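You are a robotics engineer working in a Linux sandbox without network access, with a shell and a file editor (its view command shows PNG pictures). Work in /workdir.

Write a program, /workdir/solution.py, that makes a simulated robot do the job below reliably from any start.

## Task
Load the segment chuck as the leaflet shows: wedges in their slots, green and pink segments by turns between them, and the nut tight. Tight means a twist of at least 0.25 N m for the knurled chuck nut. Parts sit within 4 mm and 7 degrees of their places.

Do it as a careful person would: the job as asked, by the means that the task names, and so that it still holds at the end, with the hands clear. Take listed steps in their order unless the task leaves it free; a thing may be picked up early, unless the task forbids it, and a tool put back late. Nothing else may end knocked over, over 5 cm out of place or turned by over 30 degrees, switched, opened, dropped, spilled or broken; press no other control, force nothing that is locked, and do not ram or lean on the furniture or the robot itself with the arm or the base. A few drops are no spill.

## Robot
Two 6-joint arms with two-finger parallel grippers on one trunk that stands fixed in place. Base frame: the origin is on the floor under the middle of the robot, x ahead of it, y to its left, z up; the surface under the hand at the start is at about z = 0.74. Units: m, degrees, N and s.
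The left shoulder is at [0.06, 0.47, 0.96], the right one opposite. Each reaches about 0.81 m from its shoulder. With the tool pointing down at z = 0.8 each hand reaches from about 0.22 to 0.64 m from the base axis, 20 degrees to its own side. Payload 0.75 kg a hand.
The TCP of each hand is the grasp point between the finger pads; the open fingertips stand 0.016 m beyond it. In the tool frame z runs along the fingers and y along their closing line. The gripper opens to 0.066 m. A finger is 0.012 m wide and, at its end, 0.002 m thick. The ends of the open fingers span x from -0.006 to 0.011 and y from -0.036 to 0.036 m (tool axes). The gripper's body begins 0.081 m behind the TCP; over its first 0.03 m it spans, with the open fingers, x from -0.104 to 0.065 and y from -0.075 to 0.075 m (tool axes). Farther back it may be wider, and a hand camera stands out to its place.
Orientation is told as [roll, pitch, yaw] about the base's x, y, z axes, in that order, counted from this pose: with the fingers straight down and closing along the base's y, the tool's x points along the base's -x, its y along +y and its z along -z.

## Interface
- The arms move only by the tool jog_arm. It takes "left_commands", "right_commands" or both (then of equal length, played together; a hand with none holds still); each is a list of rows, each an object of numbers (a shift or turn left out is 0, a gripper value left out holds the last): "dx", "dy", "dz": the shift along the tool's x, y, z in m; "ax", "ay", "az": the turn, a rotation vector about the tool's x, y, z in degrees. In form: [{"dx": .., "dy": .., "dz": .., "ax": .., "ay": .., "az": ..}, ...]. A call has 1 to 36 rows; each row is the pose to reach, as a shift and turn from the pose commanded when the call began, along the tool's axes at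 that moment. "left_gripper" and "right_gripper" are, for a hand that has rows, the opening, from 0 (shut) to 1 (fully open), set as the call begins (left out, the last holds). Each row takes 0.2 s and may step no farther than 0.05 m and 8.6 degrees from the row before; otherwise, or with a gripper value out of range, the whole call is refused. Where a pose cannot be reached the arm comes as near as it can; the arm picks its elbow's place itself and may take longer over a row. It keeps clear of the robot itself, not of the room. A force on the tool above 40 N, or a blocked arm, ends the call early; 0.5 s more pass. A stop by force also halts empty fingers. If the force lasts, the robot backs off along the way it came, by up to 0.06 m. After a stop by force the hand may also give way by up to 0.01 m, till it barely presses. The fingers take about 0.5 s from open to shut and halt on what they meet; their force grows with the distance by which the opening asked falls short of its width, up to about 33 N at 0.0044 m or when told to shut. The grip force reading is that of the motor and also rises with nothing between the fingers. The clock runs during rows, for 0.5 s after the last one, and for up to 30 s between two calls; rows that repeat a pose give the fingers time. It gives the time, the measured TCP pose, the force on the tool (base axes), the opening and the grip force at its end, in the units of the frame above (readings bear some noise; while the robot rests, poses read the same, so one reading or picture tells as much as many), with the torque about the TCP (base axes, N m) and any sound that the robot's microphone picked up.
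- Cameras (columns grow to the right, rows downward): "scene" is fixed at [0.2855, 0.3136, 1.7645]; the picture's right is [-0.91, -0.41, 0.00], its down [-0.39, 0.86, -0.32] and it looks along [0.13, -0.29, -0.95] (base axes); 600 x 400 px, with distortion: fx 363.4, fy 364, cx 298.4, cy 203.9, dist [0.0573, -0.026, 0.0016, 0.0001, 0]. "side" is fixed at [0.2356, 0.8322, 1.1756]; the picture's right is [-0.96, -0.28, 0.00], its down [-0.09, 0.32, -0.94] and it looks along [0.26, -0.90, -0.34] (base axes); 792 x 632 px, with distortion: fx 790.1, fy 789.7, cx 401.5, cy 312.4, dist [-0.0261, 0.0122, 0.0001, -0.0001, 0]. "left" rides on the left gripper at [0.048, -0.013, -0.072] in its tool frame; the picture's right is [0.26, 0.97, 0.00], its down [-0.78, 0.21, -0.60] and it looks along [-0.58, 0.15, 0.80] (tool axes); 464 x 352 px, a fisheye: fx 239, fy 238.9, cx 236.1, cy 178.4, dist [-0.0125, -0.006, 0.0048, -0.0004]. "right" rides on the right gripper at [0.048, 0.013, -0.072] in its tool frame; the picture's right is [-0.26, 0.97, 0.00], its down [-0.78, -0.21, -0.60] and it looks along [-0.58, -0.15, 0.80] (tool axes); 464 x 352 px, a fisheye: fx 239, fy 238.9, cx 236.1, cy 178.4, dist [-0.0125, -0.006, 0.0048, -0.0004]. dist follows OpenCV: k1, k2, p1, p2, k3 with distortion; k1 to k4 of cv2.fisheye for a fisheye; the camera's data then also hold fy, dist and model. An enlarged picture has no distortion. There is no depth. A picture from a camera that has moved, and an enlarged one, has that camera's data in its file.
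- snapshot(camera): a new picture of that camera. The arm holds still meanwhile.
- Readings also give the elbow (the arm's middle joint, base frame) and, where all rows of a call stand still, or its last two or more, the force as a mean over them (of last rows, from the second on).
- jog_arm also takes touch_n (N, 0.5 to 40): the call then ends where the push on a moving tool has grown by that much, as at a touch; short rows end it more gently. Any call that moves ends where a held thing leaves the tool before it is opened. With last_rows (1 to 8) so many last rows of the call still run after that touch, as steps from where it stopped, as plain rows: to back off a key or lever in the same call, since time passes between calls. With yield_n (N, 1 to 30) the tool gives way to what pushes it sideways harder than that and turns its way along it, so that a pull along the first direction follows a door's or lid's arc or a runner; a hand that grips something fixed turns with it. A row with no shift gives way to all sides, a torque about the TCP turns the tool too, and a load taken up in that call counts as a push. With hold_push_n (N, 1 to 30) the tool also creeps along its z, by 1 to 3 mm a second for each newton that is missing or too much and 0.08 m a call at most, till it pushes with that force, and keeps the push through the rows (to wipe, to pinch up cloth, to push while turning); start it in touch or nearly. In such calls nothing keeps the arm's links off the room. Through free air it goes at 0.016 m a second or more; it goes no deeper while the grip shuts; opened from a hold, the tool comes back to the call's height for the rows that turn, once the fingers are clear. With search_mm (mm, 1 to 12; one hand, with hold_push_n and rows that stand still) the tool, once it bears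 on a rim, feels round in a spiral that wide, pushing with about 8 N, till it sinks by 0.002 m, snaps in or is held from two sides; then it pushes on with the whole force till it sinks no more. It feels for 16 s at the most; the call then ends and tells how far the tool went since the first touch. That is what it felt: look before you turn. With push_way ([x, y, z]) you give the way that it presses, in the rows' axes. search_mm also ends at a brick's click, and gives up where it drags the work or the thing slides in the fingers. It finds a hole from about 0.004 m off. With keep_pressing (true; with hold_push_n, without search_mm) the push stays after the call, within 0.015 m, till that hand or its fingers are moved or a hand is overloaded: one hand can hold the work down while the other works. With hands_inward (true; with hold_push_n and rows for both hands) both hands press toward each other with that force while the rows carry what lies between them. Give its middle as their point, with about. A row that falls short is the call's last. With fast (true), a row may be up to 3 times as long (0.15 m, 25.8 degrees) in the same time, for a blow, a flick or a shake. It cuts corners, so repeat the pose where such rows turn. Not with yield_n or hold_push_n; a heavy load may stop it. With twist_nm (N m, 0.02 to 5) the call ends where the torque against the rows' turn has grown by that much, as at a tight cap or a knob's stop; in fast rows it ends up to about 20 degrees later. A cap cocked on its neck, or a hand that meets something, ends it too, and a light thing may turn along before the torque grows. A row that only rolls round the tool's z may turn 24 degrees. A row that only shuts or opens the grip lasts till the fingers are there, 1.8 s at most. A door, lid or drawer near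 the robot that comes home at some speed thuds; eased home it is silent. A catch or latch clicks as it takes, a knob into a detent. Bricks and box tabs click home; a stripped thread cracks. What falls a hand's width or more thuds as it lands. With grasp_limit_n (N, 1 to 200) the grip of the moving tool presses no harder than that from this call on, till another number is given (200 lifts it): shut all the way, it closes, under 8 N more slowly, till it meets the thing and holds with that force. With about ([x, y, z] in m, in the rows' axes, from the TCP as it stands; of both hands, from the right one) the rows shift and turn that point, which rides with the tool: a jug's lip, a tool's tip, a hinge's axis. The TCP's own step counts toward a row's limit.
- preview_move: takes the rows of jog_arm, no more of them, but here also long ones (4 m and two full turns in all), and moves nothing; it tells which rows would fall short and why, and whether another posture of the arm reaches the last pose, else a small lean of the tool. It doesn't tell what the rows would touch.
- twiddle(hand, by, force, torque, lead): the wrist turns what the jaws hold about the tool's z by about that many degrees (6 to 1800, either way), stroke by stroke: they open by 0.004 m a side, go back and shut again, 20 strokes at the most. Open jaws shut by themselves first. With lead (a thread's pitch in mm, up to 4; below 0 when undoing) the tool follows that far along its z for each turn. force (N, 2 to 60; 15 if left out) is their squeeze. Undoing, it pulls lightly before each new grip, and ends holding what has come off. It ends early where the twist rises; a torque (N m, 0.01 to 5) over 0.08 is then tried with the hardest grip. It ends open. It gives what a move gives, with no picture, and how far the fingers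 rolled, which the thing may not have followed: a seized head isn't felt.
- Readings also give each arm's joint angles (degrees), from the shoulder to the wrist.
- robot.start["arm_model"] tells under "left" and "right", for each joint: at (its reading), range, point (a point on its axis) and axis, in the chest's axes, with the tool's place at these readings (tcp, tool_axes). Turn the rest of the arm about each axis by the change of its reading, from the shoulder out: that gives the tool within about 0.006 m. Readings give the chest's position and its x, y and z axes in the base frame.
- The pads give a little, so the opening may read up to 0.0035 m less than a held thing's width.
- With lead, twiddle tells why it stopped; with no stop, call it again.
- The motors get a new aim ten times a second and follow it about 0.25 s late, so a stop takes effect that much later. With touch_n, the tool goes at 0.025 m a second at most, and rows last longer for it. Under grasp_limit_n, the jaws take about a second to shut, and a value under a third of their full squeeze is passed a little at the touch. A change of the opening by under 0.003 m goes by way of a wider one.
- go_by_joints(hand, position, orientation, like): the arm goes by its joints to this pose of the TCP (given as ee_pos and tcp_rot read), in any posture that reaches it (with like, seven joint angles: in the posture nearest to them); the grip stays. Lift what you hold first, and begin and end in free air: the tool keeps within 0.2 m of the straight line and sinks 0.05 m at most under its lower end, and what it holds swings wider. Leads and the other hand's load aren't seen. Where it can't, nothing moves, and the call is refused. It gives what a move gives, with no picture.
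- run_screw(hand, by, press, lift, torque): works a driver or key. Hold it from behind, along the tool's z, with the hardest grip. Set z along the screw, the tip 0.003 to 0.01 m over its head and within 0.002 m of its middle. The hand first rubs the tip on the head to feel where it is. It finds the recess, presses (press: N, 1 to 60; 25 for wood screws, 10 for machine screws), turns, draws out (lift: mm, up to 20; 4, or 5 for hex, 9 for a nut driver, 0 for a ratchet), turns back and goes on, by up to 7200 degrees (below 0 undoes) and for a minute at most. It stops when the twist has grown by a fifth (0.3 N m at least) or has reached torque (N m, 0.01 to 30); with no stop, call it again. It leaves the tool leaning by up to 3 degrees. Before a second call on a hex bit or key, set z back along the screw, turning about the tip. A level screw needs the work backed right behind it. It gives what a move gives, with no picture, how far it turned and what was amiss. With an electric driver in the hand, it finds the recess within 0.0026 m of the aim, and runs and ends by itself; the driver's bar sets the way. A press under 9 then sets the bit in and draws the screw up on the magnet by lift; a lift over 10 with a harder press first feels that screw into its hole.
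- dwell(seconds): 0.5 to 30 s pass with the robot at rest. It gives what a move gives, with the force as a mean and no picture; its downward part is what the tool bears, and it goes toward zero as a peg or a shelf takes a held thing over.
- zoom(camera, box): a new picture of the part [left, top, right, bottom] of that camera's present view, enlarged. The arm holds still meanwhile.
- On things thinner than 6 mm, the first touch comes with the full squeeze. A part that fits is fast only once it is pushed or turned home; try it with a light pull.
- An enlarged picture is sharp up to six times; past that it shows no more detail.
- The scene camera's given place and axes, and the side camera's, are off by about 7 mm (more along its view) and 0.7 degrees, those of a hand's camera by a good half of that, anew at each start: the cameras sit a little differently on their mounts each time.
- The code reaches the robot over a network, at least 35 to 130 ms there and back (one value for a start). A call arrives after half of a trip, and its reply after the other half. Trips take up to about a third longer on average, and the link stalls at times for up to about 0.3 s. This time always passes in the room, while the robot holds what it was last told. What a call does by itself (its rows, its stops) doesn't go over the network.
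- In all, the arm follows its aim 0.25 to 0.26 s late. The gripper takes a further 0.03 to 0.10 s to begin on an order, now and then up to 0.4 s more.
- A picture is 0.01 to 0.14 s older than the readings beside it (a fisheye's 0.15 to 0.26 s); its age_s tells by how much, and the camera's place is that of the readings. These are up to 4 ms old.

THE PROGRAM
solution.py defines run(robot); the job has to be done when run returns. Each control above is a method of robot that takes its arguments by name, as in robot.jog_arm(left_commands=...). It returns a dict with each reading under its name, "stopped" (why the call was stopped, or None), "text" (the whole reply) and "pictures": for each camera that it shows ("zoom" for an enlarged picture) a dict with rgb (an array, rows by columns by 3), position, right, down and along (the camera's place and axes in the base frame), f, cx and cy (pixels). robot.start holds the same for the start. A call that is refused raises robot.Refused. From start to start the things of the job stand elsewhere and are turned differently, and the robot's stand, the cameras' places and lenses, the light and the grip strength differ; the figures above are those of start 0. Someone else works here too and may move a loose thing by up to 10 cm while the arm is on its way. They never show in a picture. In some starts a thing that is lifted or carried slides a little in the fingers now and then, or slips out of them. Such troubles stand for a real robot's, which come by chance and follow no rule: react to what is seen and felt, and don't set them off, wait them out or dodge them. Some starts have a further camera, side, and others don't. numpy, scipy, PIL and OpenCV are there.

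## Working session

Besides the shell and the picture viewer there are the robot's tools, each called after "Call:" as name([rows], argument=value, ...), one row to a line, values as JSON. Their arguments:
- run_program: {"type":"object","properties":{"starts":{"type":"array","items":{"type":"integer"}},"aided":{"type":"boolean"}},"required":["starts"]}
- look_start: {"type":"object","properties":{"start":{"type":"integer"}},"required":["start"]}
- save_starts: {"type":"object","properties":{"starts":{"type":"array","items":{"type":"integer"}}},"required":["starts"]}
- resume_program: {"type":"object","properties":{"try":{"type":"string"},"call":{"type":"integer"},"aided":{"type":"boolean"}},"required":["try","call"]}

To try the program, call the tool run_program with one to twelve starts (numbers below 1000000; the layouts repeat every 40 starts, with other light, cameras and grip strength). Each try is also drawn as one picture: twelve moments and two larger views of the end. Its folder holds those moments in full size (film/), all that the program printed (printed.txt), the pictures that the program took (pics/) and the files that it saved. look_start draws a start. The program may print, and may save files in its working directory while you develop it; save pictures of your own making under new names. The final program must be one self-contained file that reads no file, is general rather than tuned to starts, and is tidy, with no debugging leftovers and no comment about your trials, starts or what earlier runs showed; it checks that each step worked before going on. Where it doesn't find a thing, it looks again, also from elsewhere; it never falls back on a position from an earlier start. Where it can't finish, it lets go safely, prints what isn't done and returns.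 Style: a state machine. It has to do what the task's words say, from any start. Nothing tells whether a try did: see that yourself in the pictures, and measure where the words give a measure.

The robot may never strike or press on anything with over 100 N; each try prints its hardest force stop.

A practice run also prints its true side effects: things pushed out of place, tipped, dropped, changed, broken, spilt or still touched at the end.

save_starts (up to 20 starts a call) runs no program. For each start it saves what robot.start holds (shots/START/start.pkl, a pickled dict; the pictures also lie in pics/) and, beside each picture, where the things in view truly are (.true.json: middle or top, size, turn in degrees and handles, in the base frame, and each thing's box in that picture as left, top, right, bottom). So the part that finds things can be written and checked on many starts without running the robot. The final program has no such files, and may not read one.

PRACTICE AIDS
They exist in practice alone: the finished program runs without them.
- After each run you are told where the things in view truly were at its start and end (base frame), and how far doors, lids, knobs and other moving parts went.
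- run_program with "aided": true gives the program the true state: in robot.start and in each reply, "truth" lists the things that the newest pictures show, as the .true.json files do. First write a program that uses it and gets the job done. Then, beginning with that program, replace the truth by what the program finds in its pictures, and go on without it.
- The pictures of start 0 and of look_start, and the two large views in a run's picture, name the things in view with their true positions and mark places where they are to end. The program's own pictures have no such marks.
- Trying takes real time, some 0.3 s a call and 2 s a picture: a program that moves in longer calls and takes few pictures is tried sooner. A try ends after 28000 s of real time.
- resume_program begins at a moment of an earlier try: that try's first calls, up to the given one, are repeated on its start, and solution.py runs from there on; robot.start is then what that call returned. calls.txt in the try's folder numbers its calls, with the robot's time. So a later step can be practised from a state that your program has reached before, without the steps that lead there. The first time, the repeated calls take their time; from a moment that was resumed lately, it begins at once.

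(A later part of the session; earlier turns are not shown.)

```bash
cd /workdir && cat src/e_arm.py
```

```text
# ---------------------------------------------------------------- arms

class Trouble(Exception):
    """A step did not go as it should."""


OPEN = 0.066
PLAY = np.array([0.19, 0.64, 0.30, 0.05, 0.05, 0.18]) * DEG   # half the lead that friction takes up
PLAY_PER_REACH = np.array([0, 0.53, 0, 0, 0, 0]) * DEG         # for each metre beyond the first half
PLAY_PER_WEIGHT = np.array([0.03, 0.09, 0, 0, 0, 0]) * DEG     # for each newton that is carried
WEIGHT = {"wedge": 2.2, "green": 2.6, "pink": 2.6, "plate": 2.1, "collar": 0.1, "nut": 1.5}
TOUCH = 3.8                                                    # an empty hand that reads more, upward, is in touch
MOST_SAG = 2.5 * DEG
JOINT_MARGINS = (3, 2.5, 3, 3, 3, 5)                           # degrees that a plan keeps from each joint's ends
LEAST_TURN = np.array([0.04, 0.05, 0.05, 0, 0, 0.1]) * DEG     # a joint with less to do is left at rest
SCATTER = 0.12 * DEG                                           # of where a joint comes to rest
STIFFNESS = np.array([80.0, 260.0, 220.0, 75.0, 140.0, 30.0])  # N m a radian
STEADY_ERRORS = np.r_[np.full(6, 2.2 * DEG), 12 * MM, 12 * MM, 2 * MM]
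POSTURE_ERRORS = np.r_[np.full(3, 1.6 * MM), np.full(3, 0.5 * DEG)]
SLOW, FAST = 0.018, 0.04                                       # the longest steps of a row
EASE_IN, EASE_OUT = (0.2, 0.5, 0.8), (0.06, 0.12, 0.25, 0.45, 0.7)
STAND = (0.205, 0.85)                                          # x and z below which the robot's stand is in the way
HAND_CORNERS = np.array([(x, side * y, z) for side in (-1, 1) for x, y, z in
                         ((0, 35, 16), (25, 79, -75), (-25, 79, -75), (71, 30, -66), (-115, 28, -98))]) * MM
ROW_KEYS = ("dx", "dy", "dz", "ax", "ay", "az")


def eased(length):
    """Shares of a way, one a row, that would take so many rows at full speed."""
    for count in itertools.count(1):
        speeds = np.minimum(np.r_[EASE_IN, np.ones(count)][:count], np.r_[EASE_OUT, np.ones(count)][count - 1::-1])
        if speeds.sum() >= length:
            return np.cumsum(speeds) / speeds.sum()


class Arm:
    """One arm: it learns from its camera how far its readings are off, and leads each joint by its friction."""

    def __init__(self, robot, side):
        self.robot, self.side = robot, side
        self.chain = Chain(robot.start["arm_model"][side], robot.start["chest position"])
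        self.forget()
        self.trust = 0                   # how many looks in a row may fail before it is calibrated anew
        self.load = None                 # the held body, in the tool frame
        self.hold = None                 # its pose as it was gripped, or after it last slid
        self.glimpse = None              # its pose as the last picture alone showed it
        self.q = None
        self.read(robot.start)
        self.command = self.q
        self.sag = np.zeros(6)           # the command's lead at which friction bears nothing
        self.sag_doubt = np.full(6, DEG ** 2)
        self.way = np.zeros(6)           # how each joint was last driven
        self.parked = False
        self.shut = False
        self.mount, self.mount_support = None, -1.0
        self.fit_mount(View(robot.start["pictures"][side]))

    def read(self, reply):
        R = Rotation.from_euler("xyz", reply[self.side + "_tcp_rot"], degrees=True).as_matrix() * (-1, 1, -1)
        q = self.chain.solve(pose(reply[self.side + "_ee_pos"], R))[0]
        if self.q is not None:
            keep = np.r_[np.ones(9), np.full(6, np.exp(-norm(q - self.q) / (50 * DEG)))]
            self.errors *= keep
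            self.doubt *= np.outer(keep, keep)
            self.doubt[9:, 9:] += np.diag(POSTURE_ERRORS ** 2) * (1 - keep[-1] ** 2)
        self.q, self.gap, self.force = q, reply[self.side + "_finger_gap"], np.array(reply[self.side + "_force"])
        self.twist = -R[:, 2] @ reply[self.side + "_moment"]

    def carry(self, body, contact):
        """Takes a body as held; the fingers have brought its contact point midway between them."""
        T = inverse(self.tool) @ body.T
        self.load = body.at(shifted(T, -Y * apply(T, contact)[1]))
        self.hold, self.glimpse = self.load.T, None

    @property
    def weight(self):
        return WEIGHT[self.load.kind] if self.load else 0.0

    @property
    def play(self):
        reach = norm((self.tool[:3, 3] - self.chain.shoulder)[:2])
        return PLAY + PLAY_PER_REACH * (reach - 0.5) + PLAY_PER_WEIGHT * self.weight

    @property
    def bears(self):
        return self.force[2] > TOUCH - self.weight

    def true_pose(self, q):
        return shifted(nudged(self.chain.forward(q + self.errors[:6]), self.errors[9:]), self.errors[6:9])

    @property
    def tool(self):
        return self.true_pose(self.q)

    @property
    def camera(self):
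        return self.tool @ self.mount

    def solve(self, tools):
        """Joint readings at which the tool truly has these poses, and the stretch that is left."""
        q, slack = self.chain.solve(shifted(tools, -self.errors[6:9]) @ inverse(nudged(pose(), self.errors[9:])))
        return q - self.errors[:6], slack

    def strain(self, tools):
        """How near these poses are to the arm's limits or its stand: small is easy, infinite is beyond them."""
        q, slack = self.solve(tools)
        room = np.minimum(q - self.chain.limits[:, 0], self.chain.limits[:, 1] - q) / DEG
        room = np.minimum((room - JOINT_MARGINS).min(-1), q[..., 4] / DEG - 12)
        corners = tools[..., (0, 2), :3] @ HAND_CORNERS.T + (tools[..., (0, 2), 3] - STAND)[..., None]
        room = np.minimum(room, corners.max(-2).min(-1) / (2 * MM))
        return np.where((room > 0) & (slack > 4 * MM), 6 * np.exp(-abs(room) / 4) + 0.05 / abs(slack), np.inf)

    # -- what the camera teaches

    def forget(self):
        self.errors = np.zeros(15)       # joint offsets, shift of the base, step of the tool in this posture
        self.doubt = np.diag(np.r_[STEADY_ERRORS, POSTURE_ERRORS] ** 2)

    def camera_slopes(self):
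        R, p = self.mount[:3, :3], self.mount[:3, 3]
        to_camera = np.block([[R.T, R.T @ np.cross(np.eye(3), p).T], [np.zeros((3, 3)), R.T]])
        return to_camera @ np.c_[self.chain.jacobian(self.q + self.errors[:6]),
                                 np.r_[self.tool[:3, :3].T, np.zeros((3, 3))], np.eye(6)]

    def camera_spread(self):
        slopes = self.camera_slopes()
        return np.linalg.cholesky(slopes @ self.doubt @ slopes.T)

    def learn(self, fit):
        slopes = self.camera_slopes()
        before = slopes @ self.doubt @ slopes.T
        gain = self.doubt @ slopes.T @ np.linalg.inv(before)
        self.doubt -= gain @ (before - fit.covariance) @ gain.T
        self.doubt[9:, 9:] += np.diag((0.4 * POSTURE_ERRORS) ** 2)
        for _ in range(2):
            self.errors += gain @ difference(self.camera, fit.camera)

    def fit_mount(self, view):
        fit = find_mount(view, inverse(self.chain.forward(self.q)) @ view.told, self.gap)
        if fit.support.min() > self.mount_support:
            self.mount, self.mount_support = fit.camera, fit.support.min()

    def picture(self):
        view = View(self.robot.snapshot(camera=self.side)["pictures"][self.side])
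        if self.mount_support < 0.85 and not self.load:
            self.fit_mount(view)
        view.riders = finger_bodies(inverse(self.mount), self.gap)
        return view

    # -- moving

    def send(self, commands, gap=None):
        """Runs the motors through these joint angles; a gap is set as they start."""
        fingers = {} if gap is None else {self.side + "_gripper": float(np.clip(gap / OPEN, 0, 1))}
        self.shut = self.shut if gap is None else gap == 0
        while len(commands):
            start = self.chain.forward(self.command)
            steps = [np.zeros(6)]
            while len(commands) and len(steps) <= 36 and norm(steps[-1][3:]) < 140 * DEG:
                jump = difference(start, self.chain.forward(commands[0])) - steps[-1]
                share = 1 / max(1, np.ceil(norm(jump[:3]) / 0.049), np.ceil(norm(jump[3:]) / (8.4 * DEG)))
                self.command = self.command + (commands[0] - self.command) * share
                steps.append(difference(start, self.chain.forward(self.command)).round(9))
                commands = commands[1:] if share == 1 else commands
            rows = [dict(zip(ROW_KEYS, map(float, np.r_[step[:3], step[3:] / DEG]))) for step in steps[1:]]
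            reply = self.robot.jog_arm(**{self.side + "_commands": rows}, **fingers)
            self.read(reply)
            fingers = {}
            if reply["stopped"] or "out of reach" in reply["text"]:
                self.forget_command()
            if reply["stopped"]:
                raise Trouble(f"the {self.side} arm {reply['stopped']}")

    def forget_command(self):
        """For when the robot has set the motors' aim by itself."""
        self.command, self.way = self.q + self.sag, np.zeros(6)
        self.sag_doubt[:] = DEG ** 2

    def follow(self, path, gap=None, lead=0):
        """Moves the joints through these readings, each led by its friction in the way that it turns."""
        commands, last, play = [], self.q, self.play
        self.way = np.zeros(6)
        for q in path:
            turns = abs(q - last) > LEAST_TURN
            self.way = np.where(turns, np.sign(q - last), self.way)
            last = np.where(turns, q, last)
            commands.append(np.clip(q + self.sag + play * self.way + lead, *self.chain.limits.T))
        self.sag_doubt += (0.04 * DEG) ** 2 + (0.03 * norm(path[-1] - self.q)) ** 2
        self.parked = False
        self.send(commands, gap)

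    def hang_free(self):
        """Learns the sag from where the joints came to rest, with nothing but friction holding them back."""
        lead, play = self.command - self.q, self.play
        gain = abs(self.way) * self.sag_doubt / (self.sag_doubt + SCATTER ** 2)
        self.sag += gain * (lead - play * self.way - self.sag)
        self.sag = np.clip(self.sag, lead - play - 2 * SCATTER, lead + play + 2 * SCATTER)
        self.sag_doubt *= 1 - gain
        astray = np.where(abs(self.sag) > MOST_SAG, self.sag, 0)
        self.command, self.sag = self.command - astray, self.sag - astray

    def relax(self):
        """Takes the push off the tool without moving it."""
        self.send(np.linspace(self.command, self.q + self.sag, 4)[1:])

    def within_reach(self, T):
        """The pose, drawn toward the shoulder as far as it is too distant."""
        inward = unit((self.chain.shoulder - T[:3, 3]) * (1, 1, 0))
        for _ in range(4):
            T = shifted(T, inward * max(0, 4 * MM - self.solve(T)[1]))
        return T

    def line(self, start, goal, stride):
        """Joint readings along a straight line, easing in and out."""
        a, b = (self.solve(self.within_reach(T))[0] for T in (start, goal))
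        samples = [self.true_pose(q) for q in np.linspace(a, b, 7)]
        turn = sum(norm(difference(A, B)[3:]) for A, B in zip(samples, samples[1:]))
        way = goal[:3, 3] - start[:3, 3]
        poses = [pose(start[:3, 3] + way * share, self.true_pose(a + (b - a) * share)[:3, :3])
                 for share in eased(max(norm(way) / stride, turn / (7 * DEG)))]
        return [self.solve(self.within_reach(T))[0] for T in poses]

    def path(self, goals, stride):
        return [q for start, goal in zip([self.tool, *goals], goals) for q in self.line(start, goal, stride)]

    def move(self, *goals, stride=SLOW, gap=None):
        """Goes through free air by way of these poses."""
        self.follow(self.path(goals, stride), gap)
        self.hang_free()

    def miss(self, goal, point=(0, 0, 0)):
        """How far the tool's point is from its goal; heights count by half and a degree counts as a millimetre."""
        shift = (apply(goal, point) - apply(self.tool, point)) * (1, 1, 0.5)
        return max(norm(shift), norm(difference(self.tool, goal)[3:]) / DEG * MM)

    def settle(self, goal, tolerance, point=(0, 0, 0), tries=2):
        for _ in range(tries):
            if self.miss(goal, point) > tolerance:
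                self.move(goal)

    def sink(self, goal, enough=1.5 * MM):
        """Goes down to a pose, unless it comes to bear on something before; gives the height that is left."""
        aim = goal
        for _ in range(3):
            self.follow(self.path([aim], SLOW))
            left = (self.tool - goal)[2, 3]
            if self.bears:
                break
            self.hang_free()
            if left < enough:
                break
            aim = shifted(goal, -UP * left / 2)
        return left

    def grip(self, gap):
        self.send([self.command], gap)
        self.sag_doubt += (0.5 * DEG) ** 2

    def roll(self, angle, step, twist=None):
        """Turns the last joint alone; tells whether the given twist has stopped it."""
        rows = [{"az": float(angle * share / DEG)} for share in eased(abs(angle) / step)]
        reply = self.robot.jog_arm(**{self.side + "_commands": rows}, **({"twist_nm": twist} if twist else {}))
        self.read(reply)
        self.command = self.command + np.eye(6)[5] * angle
        if reply["stopped"]:
            self.forget_command()
            if "torque grew" not in reply["stopped"]:
                raise Trouble(f"the {self.side} arm {reply['stopped']}")
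        return bool(reply["stopped"])
```

```bash
cd /workdir && ls runs/040_start366 runs/041_start366; sed -n '/== start_nut/,$p' runs/041_start366/out.txt | head -150
```

```text
runs/040_start366:
calls.txt
film
film.png
pics
printed.txt
solution.py

runs/041_start366:
calls.txt
film
film.png
find_011.jpg
find_043.jpg
find_067.jpg
find_133.jpg
find_335.jpg
find_339.jpg
find_339.pkl
find_369.jpg
find_373.jpg
find_373.pkl
find_522.jpg
find_526.jpg
find_526.pkl
find_665.jpg
find_669.jpg
find_669.pkl
log.pkl
looks
out.txt
pics
printed.txt
solution.py
states
top_011.pkl
top_043.pkl
top_067.pkl
top_133.pkl
top_335.pkl
top_369.pkl
top_522.pkl
top_665.pkl
== start_nut t=914.5 c603 
    roll c604 306 q5 165 twist 0.12 g 40.1 F [-1.6 -1.6  1.6] False
    mv c605 4r to [350.5  -2.1 110.5] err [-0.3  0.1 -8. ] dq [-0.  -0.5 -0.6 -0.   1.1  0. ] eq [ 0.04  0.55  0.54 -0.01 -1.01  0.24] F [1.8, 4.6, -13.9] g 40.1 foot 89.4
    roll c608 -330 q5 -164 twist -0.06 g 57.3 F [ 0.4  0.4 -0.3] False
  look 153 c609 r  cam [-0.3  1.1 -0.2  0.8 -0.1 -0.3] ch0.75/50 gr0.86/108 gr0.77/128 gr0.94/65 pi0.95/38 pi0.82/56 pl0.85/114 nu0.83/124 0.5s
    mv c610 3r to [350.   -4.1 107.9] err [ 0.2 -0.2  2.5] dq [ 0.1  0.7 -0.1 -0.4  0.6  0.2] eq [-0.08 -0.33  0.12  0.14  0.02 -0.21] F [-4.6, -6.1, -0.5] g 57.3
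== turn_nut t=931.7 c611 
    roll c612 329 q5 165 twist 0.10 g 40.2 F [-1.2 -2.8  1.5] False
    roll c614 -330 q5 -164 twist -0.02 g 57.2 F [ 0.3 -0.5 -1. ] False
  look 154 c615 r  cam [-0.2  0.8 -0.   0.9 -0.1 -0.3] ch0.77/48 gr0.87/105 gr0.77/128 gr0.93/58 pi0.95/36 pi0.83/49 pl0.85/113 nu0.84/124 0.5s
    mv c616 2r to [350.1  -3.5 105.5] err [0.3 0.6 1.6] dq [-0.1  0.2  0.1  0.1 -0.1 -0.1] eq [ 0.06 -0.06 -0.21 -0.16  0.14 -0.  ] F [0.2, -0.3, 0.5] g 57.2
== turn_nut t=943.9 c617 
    roll c618 329 q5 165 twist 0.06 g 40.1 F [0.1 2.4 3.2] False
    roll c620 -330 q5 -164 twist -0.05 g 56.9 F [-2.2 -3.4  0. ] False
  look 155 c621 r  cam [-0.3  0.7 -0.6  0.9 -0.3 -0.2] ch0.78/46 gr0.88/100 gr0.81/126 gr0.94/51 pi0.94/33 pi0.86/44 pl0.84/111 nu0.81/123 0.4s
== turn_nut t=955.6 c622 
    roll c623 329 q5 164 twist 0.14 g 40.2 F [1.6 1.  1.7] False
    roll c625 -329 q5 -164 twist -0.03 g 57.0 F [1.6 3.  0. ] False
  look 156 c626 r  cam [-0.1  0.9 -0.   0.8 -0.1 -0.2] ch0.81/45 gr0.88/97 gr0.82/126 gr0.92/54 pi0.94/32 pi0.87/44 pl0.82/111 nu0.83/124 0.4s
    mv c627 2r to [351.   -5.   99.6] err [ 1.1 -0.8 -1. ] dq [ 0.1 -0.2  0.1  0.2 -0.1  0.1] eq [-0.11  0.12 -0.03 -0.09  0.01 -0.09] F [2.6, 2.4, -1.3] g 57.0
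== turn_nut t=970.5 c628 
    roll c629 329 q5 165 twist 0.07 g 40.3 F [ 3.8  4.9 -0.1] False
    roll c631 -330 q5 -165 twist -0.06 g 57.0 F [ 1.6  2.5 -1.6] False
  look 157 c632 r  cam [-0.2  0.8 -0.1  0.8 -0.1 -0.3] ch0.87/43 gr0.88/99 gr0.80/127 gr0.95/49 pi0.95/35 pi0.90/41 pl0.83/108 nu0.84/123 0.4s
== turn_nut t=982.1 c633 
    roll c634 330 q5 165 twist 0.09 g 40.1 F [1.6 0.7 0.4] False
    roll c636 -330 q5 -164 twist -0.03 g 57.1 F [ 0.3  0.3 -0.8] False
  look 158 c637 r  cam [ 0.3  0.6 -0.3  0.7 -0.1 -0.2] ch0.84/42 gr0.88/100 gr0.80/128 gr0.95/49 pi0.94/35 pi0.88/41 pl0.83/107 nu0.84/123 0.4s
    mv c638 2r to [351.2  -4.1  98.5] err [1.3 0.1 1. ] dq [ 0.   0.4 -0.3 -0.1 -0.2  0.1] eq [-0.06 -0.2   0.17 -0.13 -0.35 -0.16] F [-3.1, -2.8, 0.5] g 57.1
== turn_nut t=996.7 c639 
  !! call 640 stopped in row 14 (right hand): the torque grew by the amount asked; the commanded pose is now the measured one []
    roll c640 329 q5 80 twist -0.39 g 40.1 F [-1.2 -2.5 -0.9] True
    roll c642 -244 q5 -165 twist -0.07 g 57.2 F [1.  0.9 0.3] False
  look 159 c643 r  cam [ 0.1  0.6 -0.2  0.7 -0.2 -0.2] ch0.85/47 gr0.88/97 gr0.79/128 gr0.92/51 pi0.95/33 pi0.85/41 pl0.84/105 nu0.85/123 0.4s
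== tighten t=1007.0 c644 
    roll c645 4 q5 -162 twist 0.09 g 40.0 F [-0.6 -1.4 -0.1] False
    roll c646 4 q5 -159 twist 0.33 g 40.4 F [ 0.1 -0.9 -0.8] False
    roll c647 4 q5 -155 twist 0.40 g 40.4 F [-0.8 -3.3 -0.1] False
    roll c648 4 q5 -151 twist 0.47 g 40.3 F [-1.6 -2.3  0.2] False
    roll c649 4 q5 -147 twist 0.52 g 40.3 F [-1.3 -3.4  0.3] False
    roll c650 4 q5 -143 twist 0.51 g 40.3 F [1.2 1.  1.7] False
== finish t=1018.7 c651 
    mv c653 7r to [348.2  -6.4 134.4] err [-0.9 -1.2 -2.5] dq [ 0.  -2.4 -3.3  0.   5.7 -0. ] eq [ 0.03  0.18  0.16 -0.05  0.15 -0.66] F [-0.7, -0.7, -1.4] g 57.0
  look 160 c654 r  cam [ 0.1 -0.1  0.4  0.1  0.1 -0.1] ch0.78/56 gr0.90/95 gr0.89/58 gr0.91/39 pi0.86/88 pi0.88/65 pi0.83/71 pl0.90/133 nu0.81/123 0.4s
== survey t=1021.6 c654 
    mv c656 41r to [ 248.9 -638.   246.9] err [19.   2.3 -3.6] dq [-103.5  -65.3   68.3    0.1   -4.9  146.6] eq [ 2.65  2.47 -1.39  0.99 -1.2   1.12] F [-2.0, 1.6, -2.1] g 57.0
  found 0 [] missing {} hints [] unsure True lost False chuck [0.35, -0.004] edge 0.206 0.2s
== search t=1031.5 c665 
    mv c666 20r to [272.4 -79.8 148. ] err [ 21.2 -27.8 -22. ] dq [108.   41.6 -36.8  -1.   -4.3  38.2] eq [-2.03  1.34  2.55 -4.66  0.14  0.4 ] F [-2.8, -4.1, -0.5] g 66.1
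  look 161 c667 r  cam [-1.1  0.  -0.3  0.1  0.1 -0.1] ch0.74/196 we0.76/45 we0.93/27 gr0.91/95 gr0.86/104 pi0.88/61 pi0.85/109 pl0.88/80 co0.80/44 nu0.86/129 0.4s
    mv c668 15r to [ 347.4 -112.7  169.3] err [-2.2  0.5 -0.6] dq [-12.5  -1.3  -2.6   4.6  -0.2 -78.8] eq [ 0.31  0.12 -0.08 -0.13  0.38 -0.19] F [-0.5, 0.3, -2.6] g 66.1
  look 162 c669 r  cam [-0.9  0.4  0.4  0.3  0.1 -0.1] ch0.76/180 we0.94/48 gr0.82/105 gr0.86/68 gr0.92/80 pi0.87/49 pi0.91/106 pi0.81/121 pl0.89/120 co0.78/28 nu0.90/129 0.4s
  found 0 [] missing {} hints [] unsure True lost False chuck [0.35, -0.004] edge 0.206 0.1s
  truth []
== search t=1042.9 c669 
  seated ('nut', 0) [-0.2 -0.   0.9 -0.1 -0.   0. ]
  truth in chuck we(r64 a0 z16 t0) gr(r78 a150 z16 t0) we(r64 a-180 z16 t0) pi(r78 a92 z16 t0) we(r64 a60 z16 t0) gr(r77 a-90 z16 t0) we(r64 a-60 z16 t0) pi(r77 a-149 z16 t0) we(r64 a-120 z16 t0) gr(r77 a31 z16 t0) we(r65 a121 z16 t0) pi(r77 a-30 z16 t0) pl(r1 a100 z46 t0) co(r1 a100 z72 t0) nu(r0 a-90 z81 t0)
== plan t=1042.9 c669 
    mv c670 25r to [ 225.8 -638.3  254.1] err [-4.8  1.3  3.8] dq [-96.1 -44.2  38.2   0.    5.3  39.6] eq [-0.43 -1.68  0.64 -0.21  0.1  -0.59] F [-1.2, 2.9, -1.8] g 66.1
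Done: the nut is tight at 0.42 N m.
END gpgpgp [2.5 1. ] ok
```

```bash
cd /workdir && cat runs/040_start366/printed.txt; sed -n '695,720p;750,770p;845,880p' runs/040_start366/calls.txt | cut -c1-220; tail -40 runs/040_start366/calls.txt | cut -c1-200; cat dev/r1.py
```

```text
Trouble: the right arm stopped in row 8 (right hand): the held thing left the tool; the commanded pose is now the measured one.
Trouble: the wedge does not show as it should.
Trouble: the left arm stopped in row 6 (left hand): the held thing left the tool; the commanded pose is now the measured one.
Trouble: the right arm stopped in row 10 (right hand): the held thing left the tool; the commanded pose is now the measured one.
Trouble: the right arm stopped in row 10 (right hand): the held thing left the tool; the commanded pose is now the measured one.
Trouble: the nut did not take the thread.
Trouble: the nut did not take the thread.
Trouble: the nut did not take the thread.
Not done: nut not tight
695 998.2 s jog_arm
696 998.2 s snapshot
697 1000.1 s jog_arm
698 1001.5 s jog_arm
699 1003.3 s jog_arm
700 1009.9 s jog_arm
701 1012.7 s jog_arm
702 1012.7 s snapshot
703 1014.7 s jog_arm
704 1014.7 s snapshot
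705 1016.9 s jog_arm
706 1016.9 s snapshot
707 1018.6 s jog_arm
708 1019.6 s jog_arm
709 1020.5 s jog_arm
710 1022.1 s jog_arm
711 1028.9 s jog_arm
712 1030.2 s jog_arm
713 1031.8 s jog_arm
714 1032.8 s dwell
715 1033.9 s dwell
716 1035.8 s jog_arm
717 1040.9 s jog_arm
718 1041.0 s snapshot
719 1044.1 s jog_arm
720 1044.2 s snapshot
750 1081.8 s jog_arm
751 1083.2 s jog_arm
752 1085.0 s jog_arm
753 1091.6 s jog_arm
754 1094.6 s jog_arm
755 1094.6 s snapshot
756 1096.4 s jog_arm
757 1096.4 s snapshot
758 1098.4 s jog_arm
759 1098.5 s snapshot
760 1100.2 s jog_arm
761 1101.2 s jog_arm
762 1102.0 s jog_arm
763 1103.5 s jog_arm
764 1110.3 s jog_arm
765 1111.6 s jog_arm
766 1113.4 s jog_arm
767 1114.4 s dwell
768 1115.5 s dwell
769 1117.4 s jog_arm
770 1122.3 s jog_arm
845 1233.4 s snapshot
846 1235.5 s jog_arm
847 1236.5 s jog_arm
848 1237.9 s jog_arm
849 1239.7 s jog_arm
850 1246.3 s jog_arm
851 1249.2 s jog_arm
852 1249.3 s snapshot
853 1251.4 s jog_arm
854 1251.5 s snapshot
855 1253.0 s jog_arm
856 1254.0 s jog_arm
857 1255.4 s jog_arm
858 1256.5 s jog_arm
859 1263.3 s jog_arm
860 1264.6 s jog_arm
861 1265.8 s jog_arm
862 1266.8 s jog_arm
863 1271.1 s jog_arm
864 1271.1 s snapshot
865 1273.1 s jog_arm
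866 1274.3 s jog_arm
867 1275.7 s jog_arm
868 1280.1 s jog_arm
869 1281.0 s jog_arm
870 1285.4 s jog_arm
871 1285.5 s snapshot
872 1287.1 s jog_arm
873 1288.5 s jog_arm
874 1292.9 s jog_arm
875 1293.8 s jog_arm
876 1298.4 s jog_arm
877 1298.5 s snapshot
878 1300.3 s jog_arm
879 1304.6 s jog_arm
880 1305.6 s jog_arm
934 1418.8 s jog_arm
935 1419.7 s jog_arm
936 1424.1 s jog_arm
937 1424.2 s snapshot
938 1425.5 s jog_arm
939 1427.0 s jog_arm
940 1431.7 s jog_arm
941 1432.7 s jog_arm
942 1437.0 s jog_arm
943 1437.1 s snapshot
944 1438.9 s jog_arm
945 1443.7 s jog_arm
946 1444.6 s jog_arm
947 1449.0 s jog_arm
948 1449.0 s snapshot
949 1450.9 s jog_arm
950 1455.3 s jog_arm
951 1456.3 s jog_arm
952 1460.6 s jog_arm
953 1460.7 s snapshot
954 1462.5 s jog_arm
955 1466.9 s jog_arm
956 1467.8 s jog_arm
957 1472.2 s jog_arm
958 1472.2 s snapshot
959 1474.1 s jog_arm
960 1478.4 s jog_arm
961 1479.6 s jog_arm
962 1481.6 s jog_arm
963 1481.6 s snapshot
964 1487.7 s jog_arm
965 1487.9 s zoom
966 1488.1 s zoom
967 1488.3 s zoom
968 1488.5 s zoom
969 1488.7 s zoom
970 1488.9 s zoom
971 1489.1 s zoom
972 1489.3 s zoom
973 1489.5 s zoom
RESUME={296.0: '/workdir/runs/035_start336/states/192_plan.pkl', 690.7: '/workdir/runs/035_start336/states/448_survey.pkl'}
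SPAN=620
```

```bash
cd /workdir && ls runs/040_start366/pics | tail -90 | tr '\n' ' '; echo; for f in runs/0{26,31,33,35,39,41}_start*/out.txt; do echo -n "$f: "; grep -c "== start_nut" $f | tr '\n' ' '; grep -c "== turn_nut" $f | tr '\n' ' ';  grep -c "== tighten" $f | tr '\n' ' '; grep -c "did not take" $f; done
```

```text
841_zoom.json 841_zoom.png 842_zoom.json 842_zoom.png 843_zoom.json 843_zoom.png 844_zoom.json 844_zoom.png 845_zoom.json 845_zoom.png 846_zoom.json 846_zoom.png 847_zoom.json 847_zoom.png 849_right.json 849_right.png 851_right.json 851_right.png 853_right.json 853_right.png 855_right.json 855_right.png 863_right.json 863_right.png 865_right.json 865_right.png 867_right.json 867_right.png 878_right.json 878_right.png 880_right.json 880_right.png 886_right.json 886_right.png 888_zoom.json 888_zoom.png 889_zoom.json 889_zoom.png 890_zoom.json 890_zoom.png 891_zoom.json 891_zoom.png 892_zoom.json 892_zoom.png 893_zoom.json 893_zoom.png 894_zoom.json 894_zoom.png 895_zoom.json 895_zoom.png 896_zoom.json 896_zoom.png 898_right.json 898_right.png 900_right.json 900_right.png 903_right.json 903_right.png 905_right.json 905_right.png 912_right.json 912_right.png 914_right.json 914_right.png 924_right.json 924_right.png 931_right.json 931_right.png 938_right.json 938_right.png 943_right.json 943_right.png 948_right.json 948_right.png 953_right.json 953_right.png 958_right.json 958_right.png 966_right.json 966_right.png 972_right.json 972_right.png 979_right.json 979_right.png 986_right.json 986_right.png 994_right.json 994_right.png 999_right.json 999_right.png 
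runs/026_start244/out.txt: 1 6 1 0
runs/026_start245/out.txt: 1 6 1 0
runs/026_start255/out.txt: 1 6 1 0
runs/026_start259/out.txt: 1 6 1 0
runs/026_start265/out.txt: 1 6 1 0
runs/026_start267/out.txt: 1 6 1 0
runs/026_start271/out.txt: 1 6 1 0
runs/026_start272/out.txt: 1 6 1 0
runs/026_start273/out.txt: 1 6 1 0
runs/026_start275/out.txt: 1 6 1 0
runs/026_start277/out.txt: 1 6 1 0
runs/026_start278/out.txt: 1 6 1 0
runs/031_start312/out.txt: 1 6 1 0
runs/031_start313/out.txt: 1 6 6 0
runs/031_start314/out.txt: 1 6 1 0
runs/031_start315/out.txt: 1 6 1 0
runs/031_start316/out.txt: 1 6 1 0
runs/031_start317/out.txt: 1 6 1 0
runs/031_start318/out.txt: 1 6 1 0
runs/031_start319/out.txt: 1 6 1 0
runs/031_start320/out.txt: 1 6 1 0
runs/031_start321/out.txt: 0 0 0 0
runs/031_start322/out.txt: 1 6 1 0
runs/031_start323/out.txt: 1 6 1 0
runs/033_start324/out.txt: 1 6 1 0
runs/033_start325/out.txt: 1 6 1 0
runs/033_start326/out.txt: 1 6 3 0
runs/033_start327/out.txt: 1 6 1 0
runs/033_start328/out.txt: 2 6 1 1
runs/033_start329/out.txt: 1 6 1 0
runs/033_start330/out.txt: 1 6 1 0
runs/033_start331/out.txt: 1 6 1 0
runs/033_start332/out.txt: 1 6 1 0
runs/033_start333/out.txt: 1 6 1 0
runs/033_start334/out.txt: 1 6 1 0
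runs/033_start335/out.txt: 1 6 1 0
runs/035_start336/out.txt: 0 0 0 0
runs/035_start337/out.txt: 1 6 1 0
runs/035_start338/out.txt: 1 6 2 0
runs/035_start339/out.txt: 1 6 1 0
runs/035_start340/out.txt: 1 6 1 0
runs/035_start341/out.txt: 1 6 1 0
runs/035_start342/out.txt: 1 6 1 0
runs/035_start343/out.txt: 1 6 1 0
runs/035_start344/out.txt: 1 6 1 0
runs/035_start345/out.txt: 1 6 1 0
runs/035_start346/out.txt: 1 6 1 0
runs/035_start347/out.txt: 1 6 1 0
runs/039_start348/out.txt: 1 6 1 0
runs/039_start349/out.txt: 1 6 1 0
runs/039_start350/out.txt: 1 6 1 0
runs/039_start351/out.txt: 1 6 1 0
runs/039_start352/out.txt: 1 6 1 0
runs/039_start353/out.txt: 1 6 1 0
runs/039_start354/out.txt: 1 6 1 0
runs/039_start355/out.txt: 1 6 1 0
runs/039_start356/out.txt: 1 6 1 0
runs/039_start357/out.txt: 1 6 1 0
runs/039_start358/out.txt: 1 6 1 0
runs/039_start359/out.txt: 1 6 1 0
runs/041_start366/out.txt: 1 6 1 0
```

```bash
cd /workdir && ls runs/040_start366/pics | grep -v json | sort -t_ -k1 -n | tail -75 | tr '\n' ' '; cat dev/mont.py; cat dev/build.py; ls dev
```

```text
793_zoom.png 794_zoom.png 795_zoom.png 797_right.png 799_right.png 801_right.png 803_right.png 805_right.png 812_right.png 814_right.png 816_right.png 829_right.png 831_right.png 837_right.png 839_zoom.png 840_zoom.png 841_zoom.png 842_zoom.png 843_zoom.png 844_zoom.png 845_zoom.png 846_zoom.png 847_zoom.png 849_right.png 851_right.png 853_right.png 855_right.png 863_right.png 865_right.png 867_right.png 878_right.png 880_right.png 886_right.png 888_zoom.png 889_zoom.png 890_zoom.png 891_zoom.png 892_zoom.png 893_zoom.png 894_zoom.png 895_zoom.png 896_zoom.png 898_right.png 900_right.png 903_right.png 905_right.png 912_right.png 914_right.png 924_right.png 931_right.png 938_right.png 943_right.png 948_right.png 953_right.png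 958_right.png 966_right.png 972_right.png 979_right.png 986_right.png 994_right.png 999_right.png 1005_right.png 1011_right.png 1016_right.png 1021_right.png 1026_right.png 1028_zoom.png 1029_zoom.png 1030_zoom.png 1031_zoom.png 1032_zoom.png 1033_zoom.png 1034_zoom.png 1035_zoom.png 1036_zoom.png import sys,numpy as np
from PIL import Image
def mont(files,cols,out,scale=1):
    ims=[f if isinstance(f,Image.Image) else (Image.fromarray(f) if isinstance(f,np.ndarray) else Image.open(f).convert('RGB')) for f in files]
    w=max(i.width for i in ims);h=max(i.height for i in ims);rows=-(-len(ims)//cols)
    M=Image.new('RGB',(w*cols,h*rows))
    for k,i in enumerate(ims): M.paste(i,(k%cols*w,k//cols*h))
    if scale!=1: M=M.resize((int(M.width*scale),int(M.height*scale)),Image.LANCZOS)
    M.save(out)
if __name__=='__main__':
    mont(sys.argv[3:],int(sys.argv[1]),'/workdir/tmp/m.png',float(sys.argv[2]))
import sys,glob
src=''.join(open(f).read() for f in sorted(glob.glob('/workdir/src/[a-y]_*.py')))
if 'final' not in sys.argv:
    for n in sys.argv[1:]: src+='\n'+open(f'/workdir/dev/{n}.py').read()
    src+=open('/workdir/dev/hooks.py').read()
open('/workdir/solution.py','w').write(src);compile(src,'s','exec');print(len(src.split('\n')),'lines')
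armdata.py
base0.py
build.py
cams.py
cmpl.py
drops.py
e1.py
e2.py
e3.py
e4.py
e5.py
finger.py
geo.py
hooks.py
joints.py
ld.py
lim.py
lk.py
mont.py
r1.py
scenes.py
seg.sh
short.py
simplan.py
slips.py
st.py
sub.py
summ.py
sv.py
t.py
t1.py
t10.py
t11.py
t12.py
t13.py
t14.py
t15.py
t2.py
t3.py
t4.py
t5.py
t6.py
t9.py
tcol.py
tdoubt.py
tfocus.py
tload.py
torq.py
tr.py
truth_survey.py
tstray.py
tsv.py
ttop.py
v0.py
x_nut.py
x_prev.py
```

```bash
cd /workdir/runs/040_start366/pics && python3 /workdir/dev/mont.py 4 1 750_right.png 752_right.png 803_right.png 805_right.png 863_right.png 867_right.png 912_right.png 914_right.png 924_right.png 931_right.png 938_right.png 943_right.png 953_right.png 966_right.png 994_right.png 1021_right.png 2>&1 | tail -1; ls | grep right.png | sort -n | awk -F_ '$1>730 && $1<830' | tr '\n' ' '
```

```text
748_right.png 750_right.png 752_right.png 758_right.png 760_right.png 762_right.png 774_right.png 776_right.png 785_right.png 797_right.png 799_right.png 801_right.png 803_right.png 805_right.png 812_right.png 814_right.png 816_right.png 829_right.png 
```

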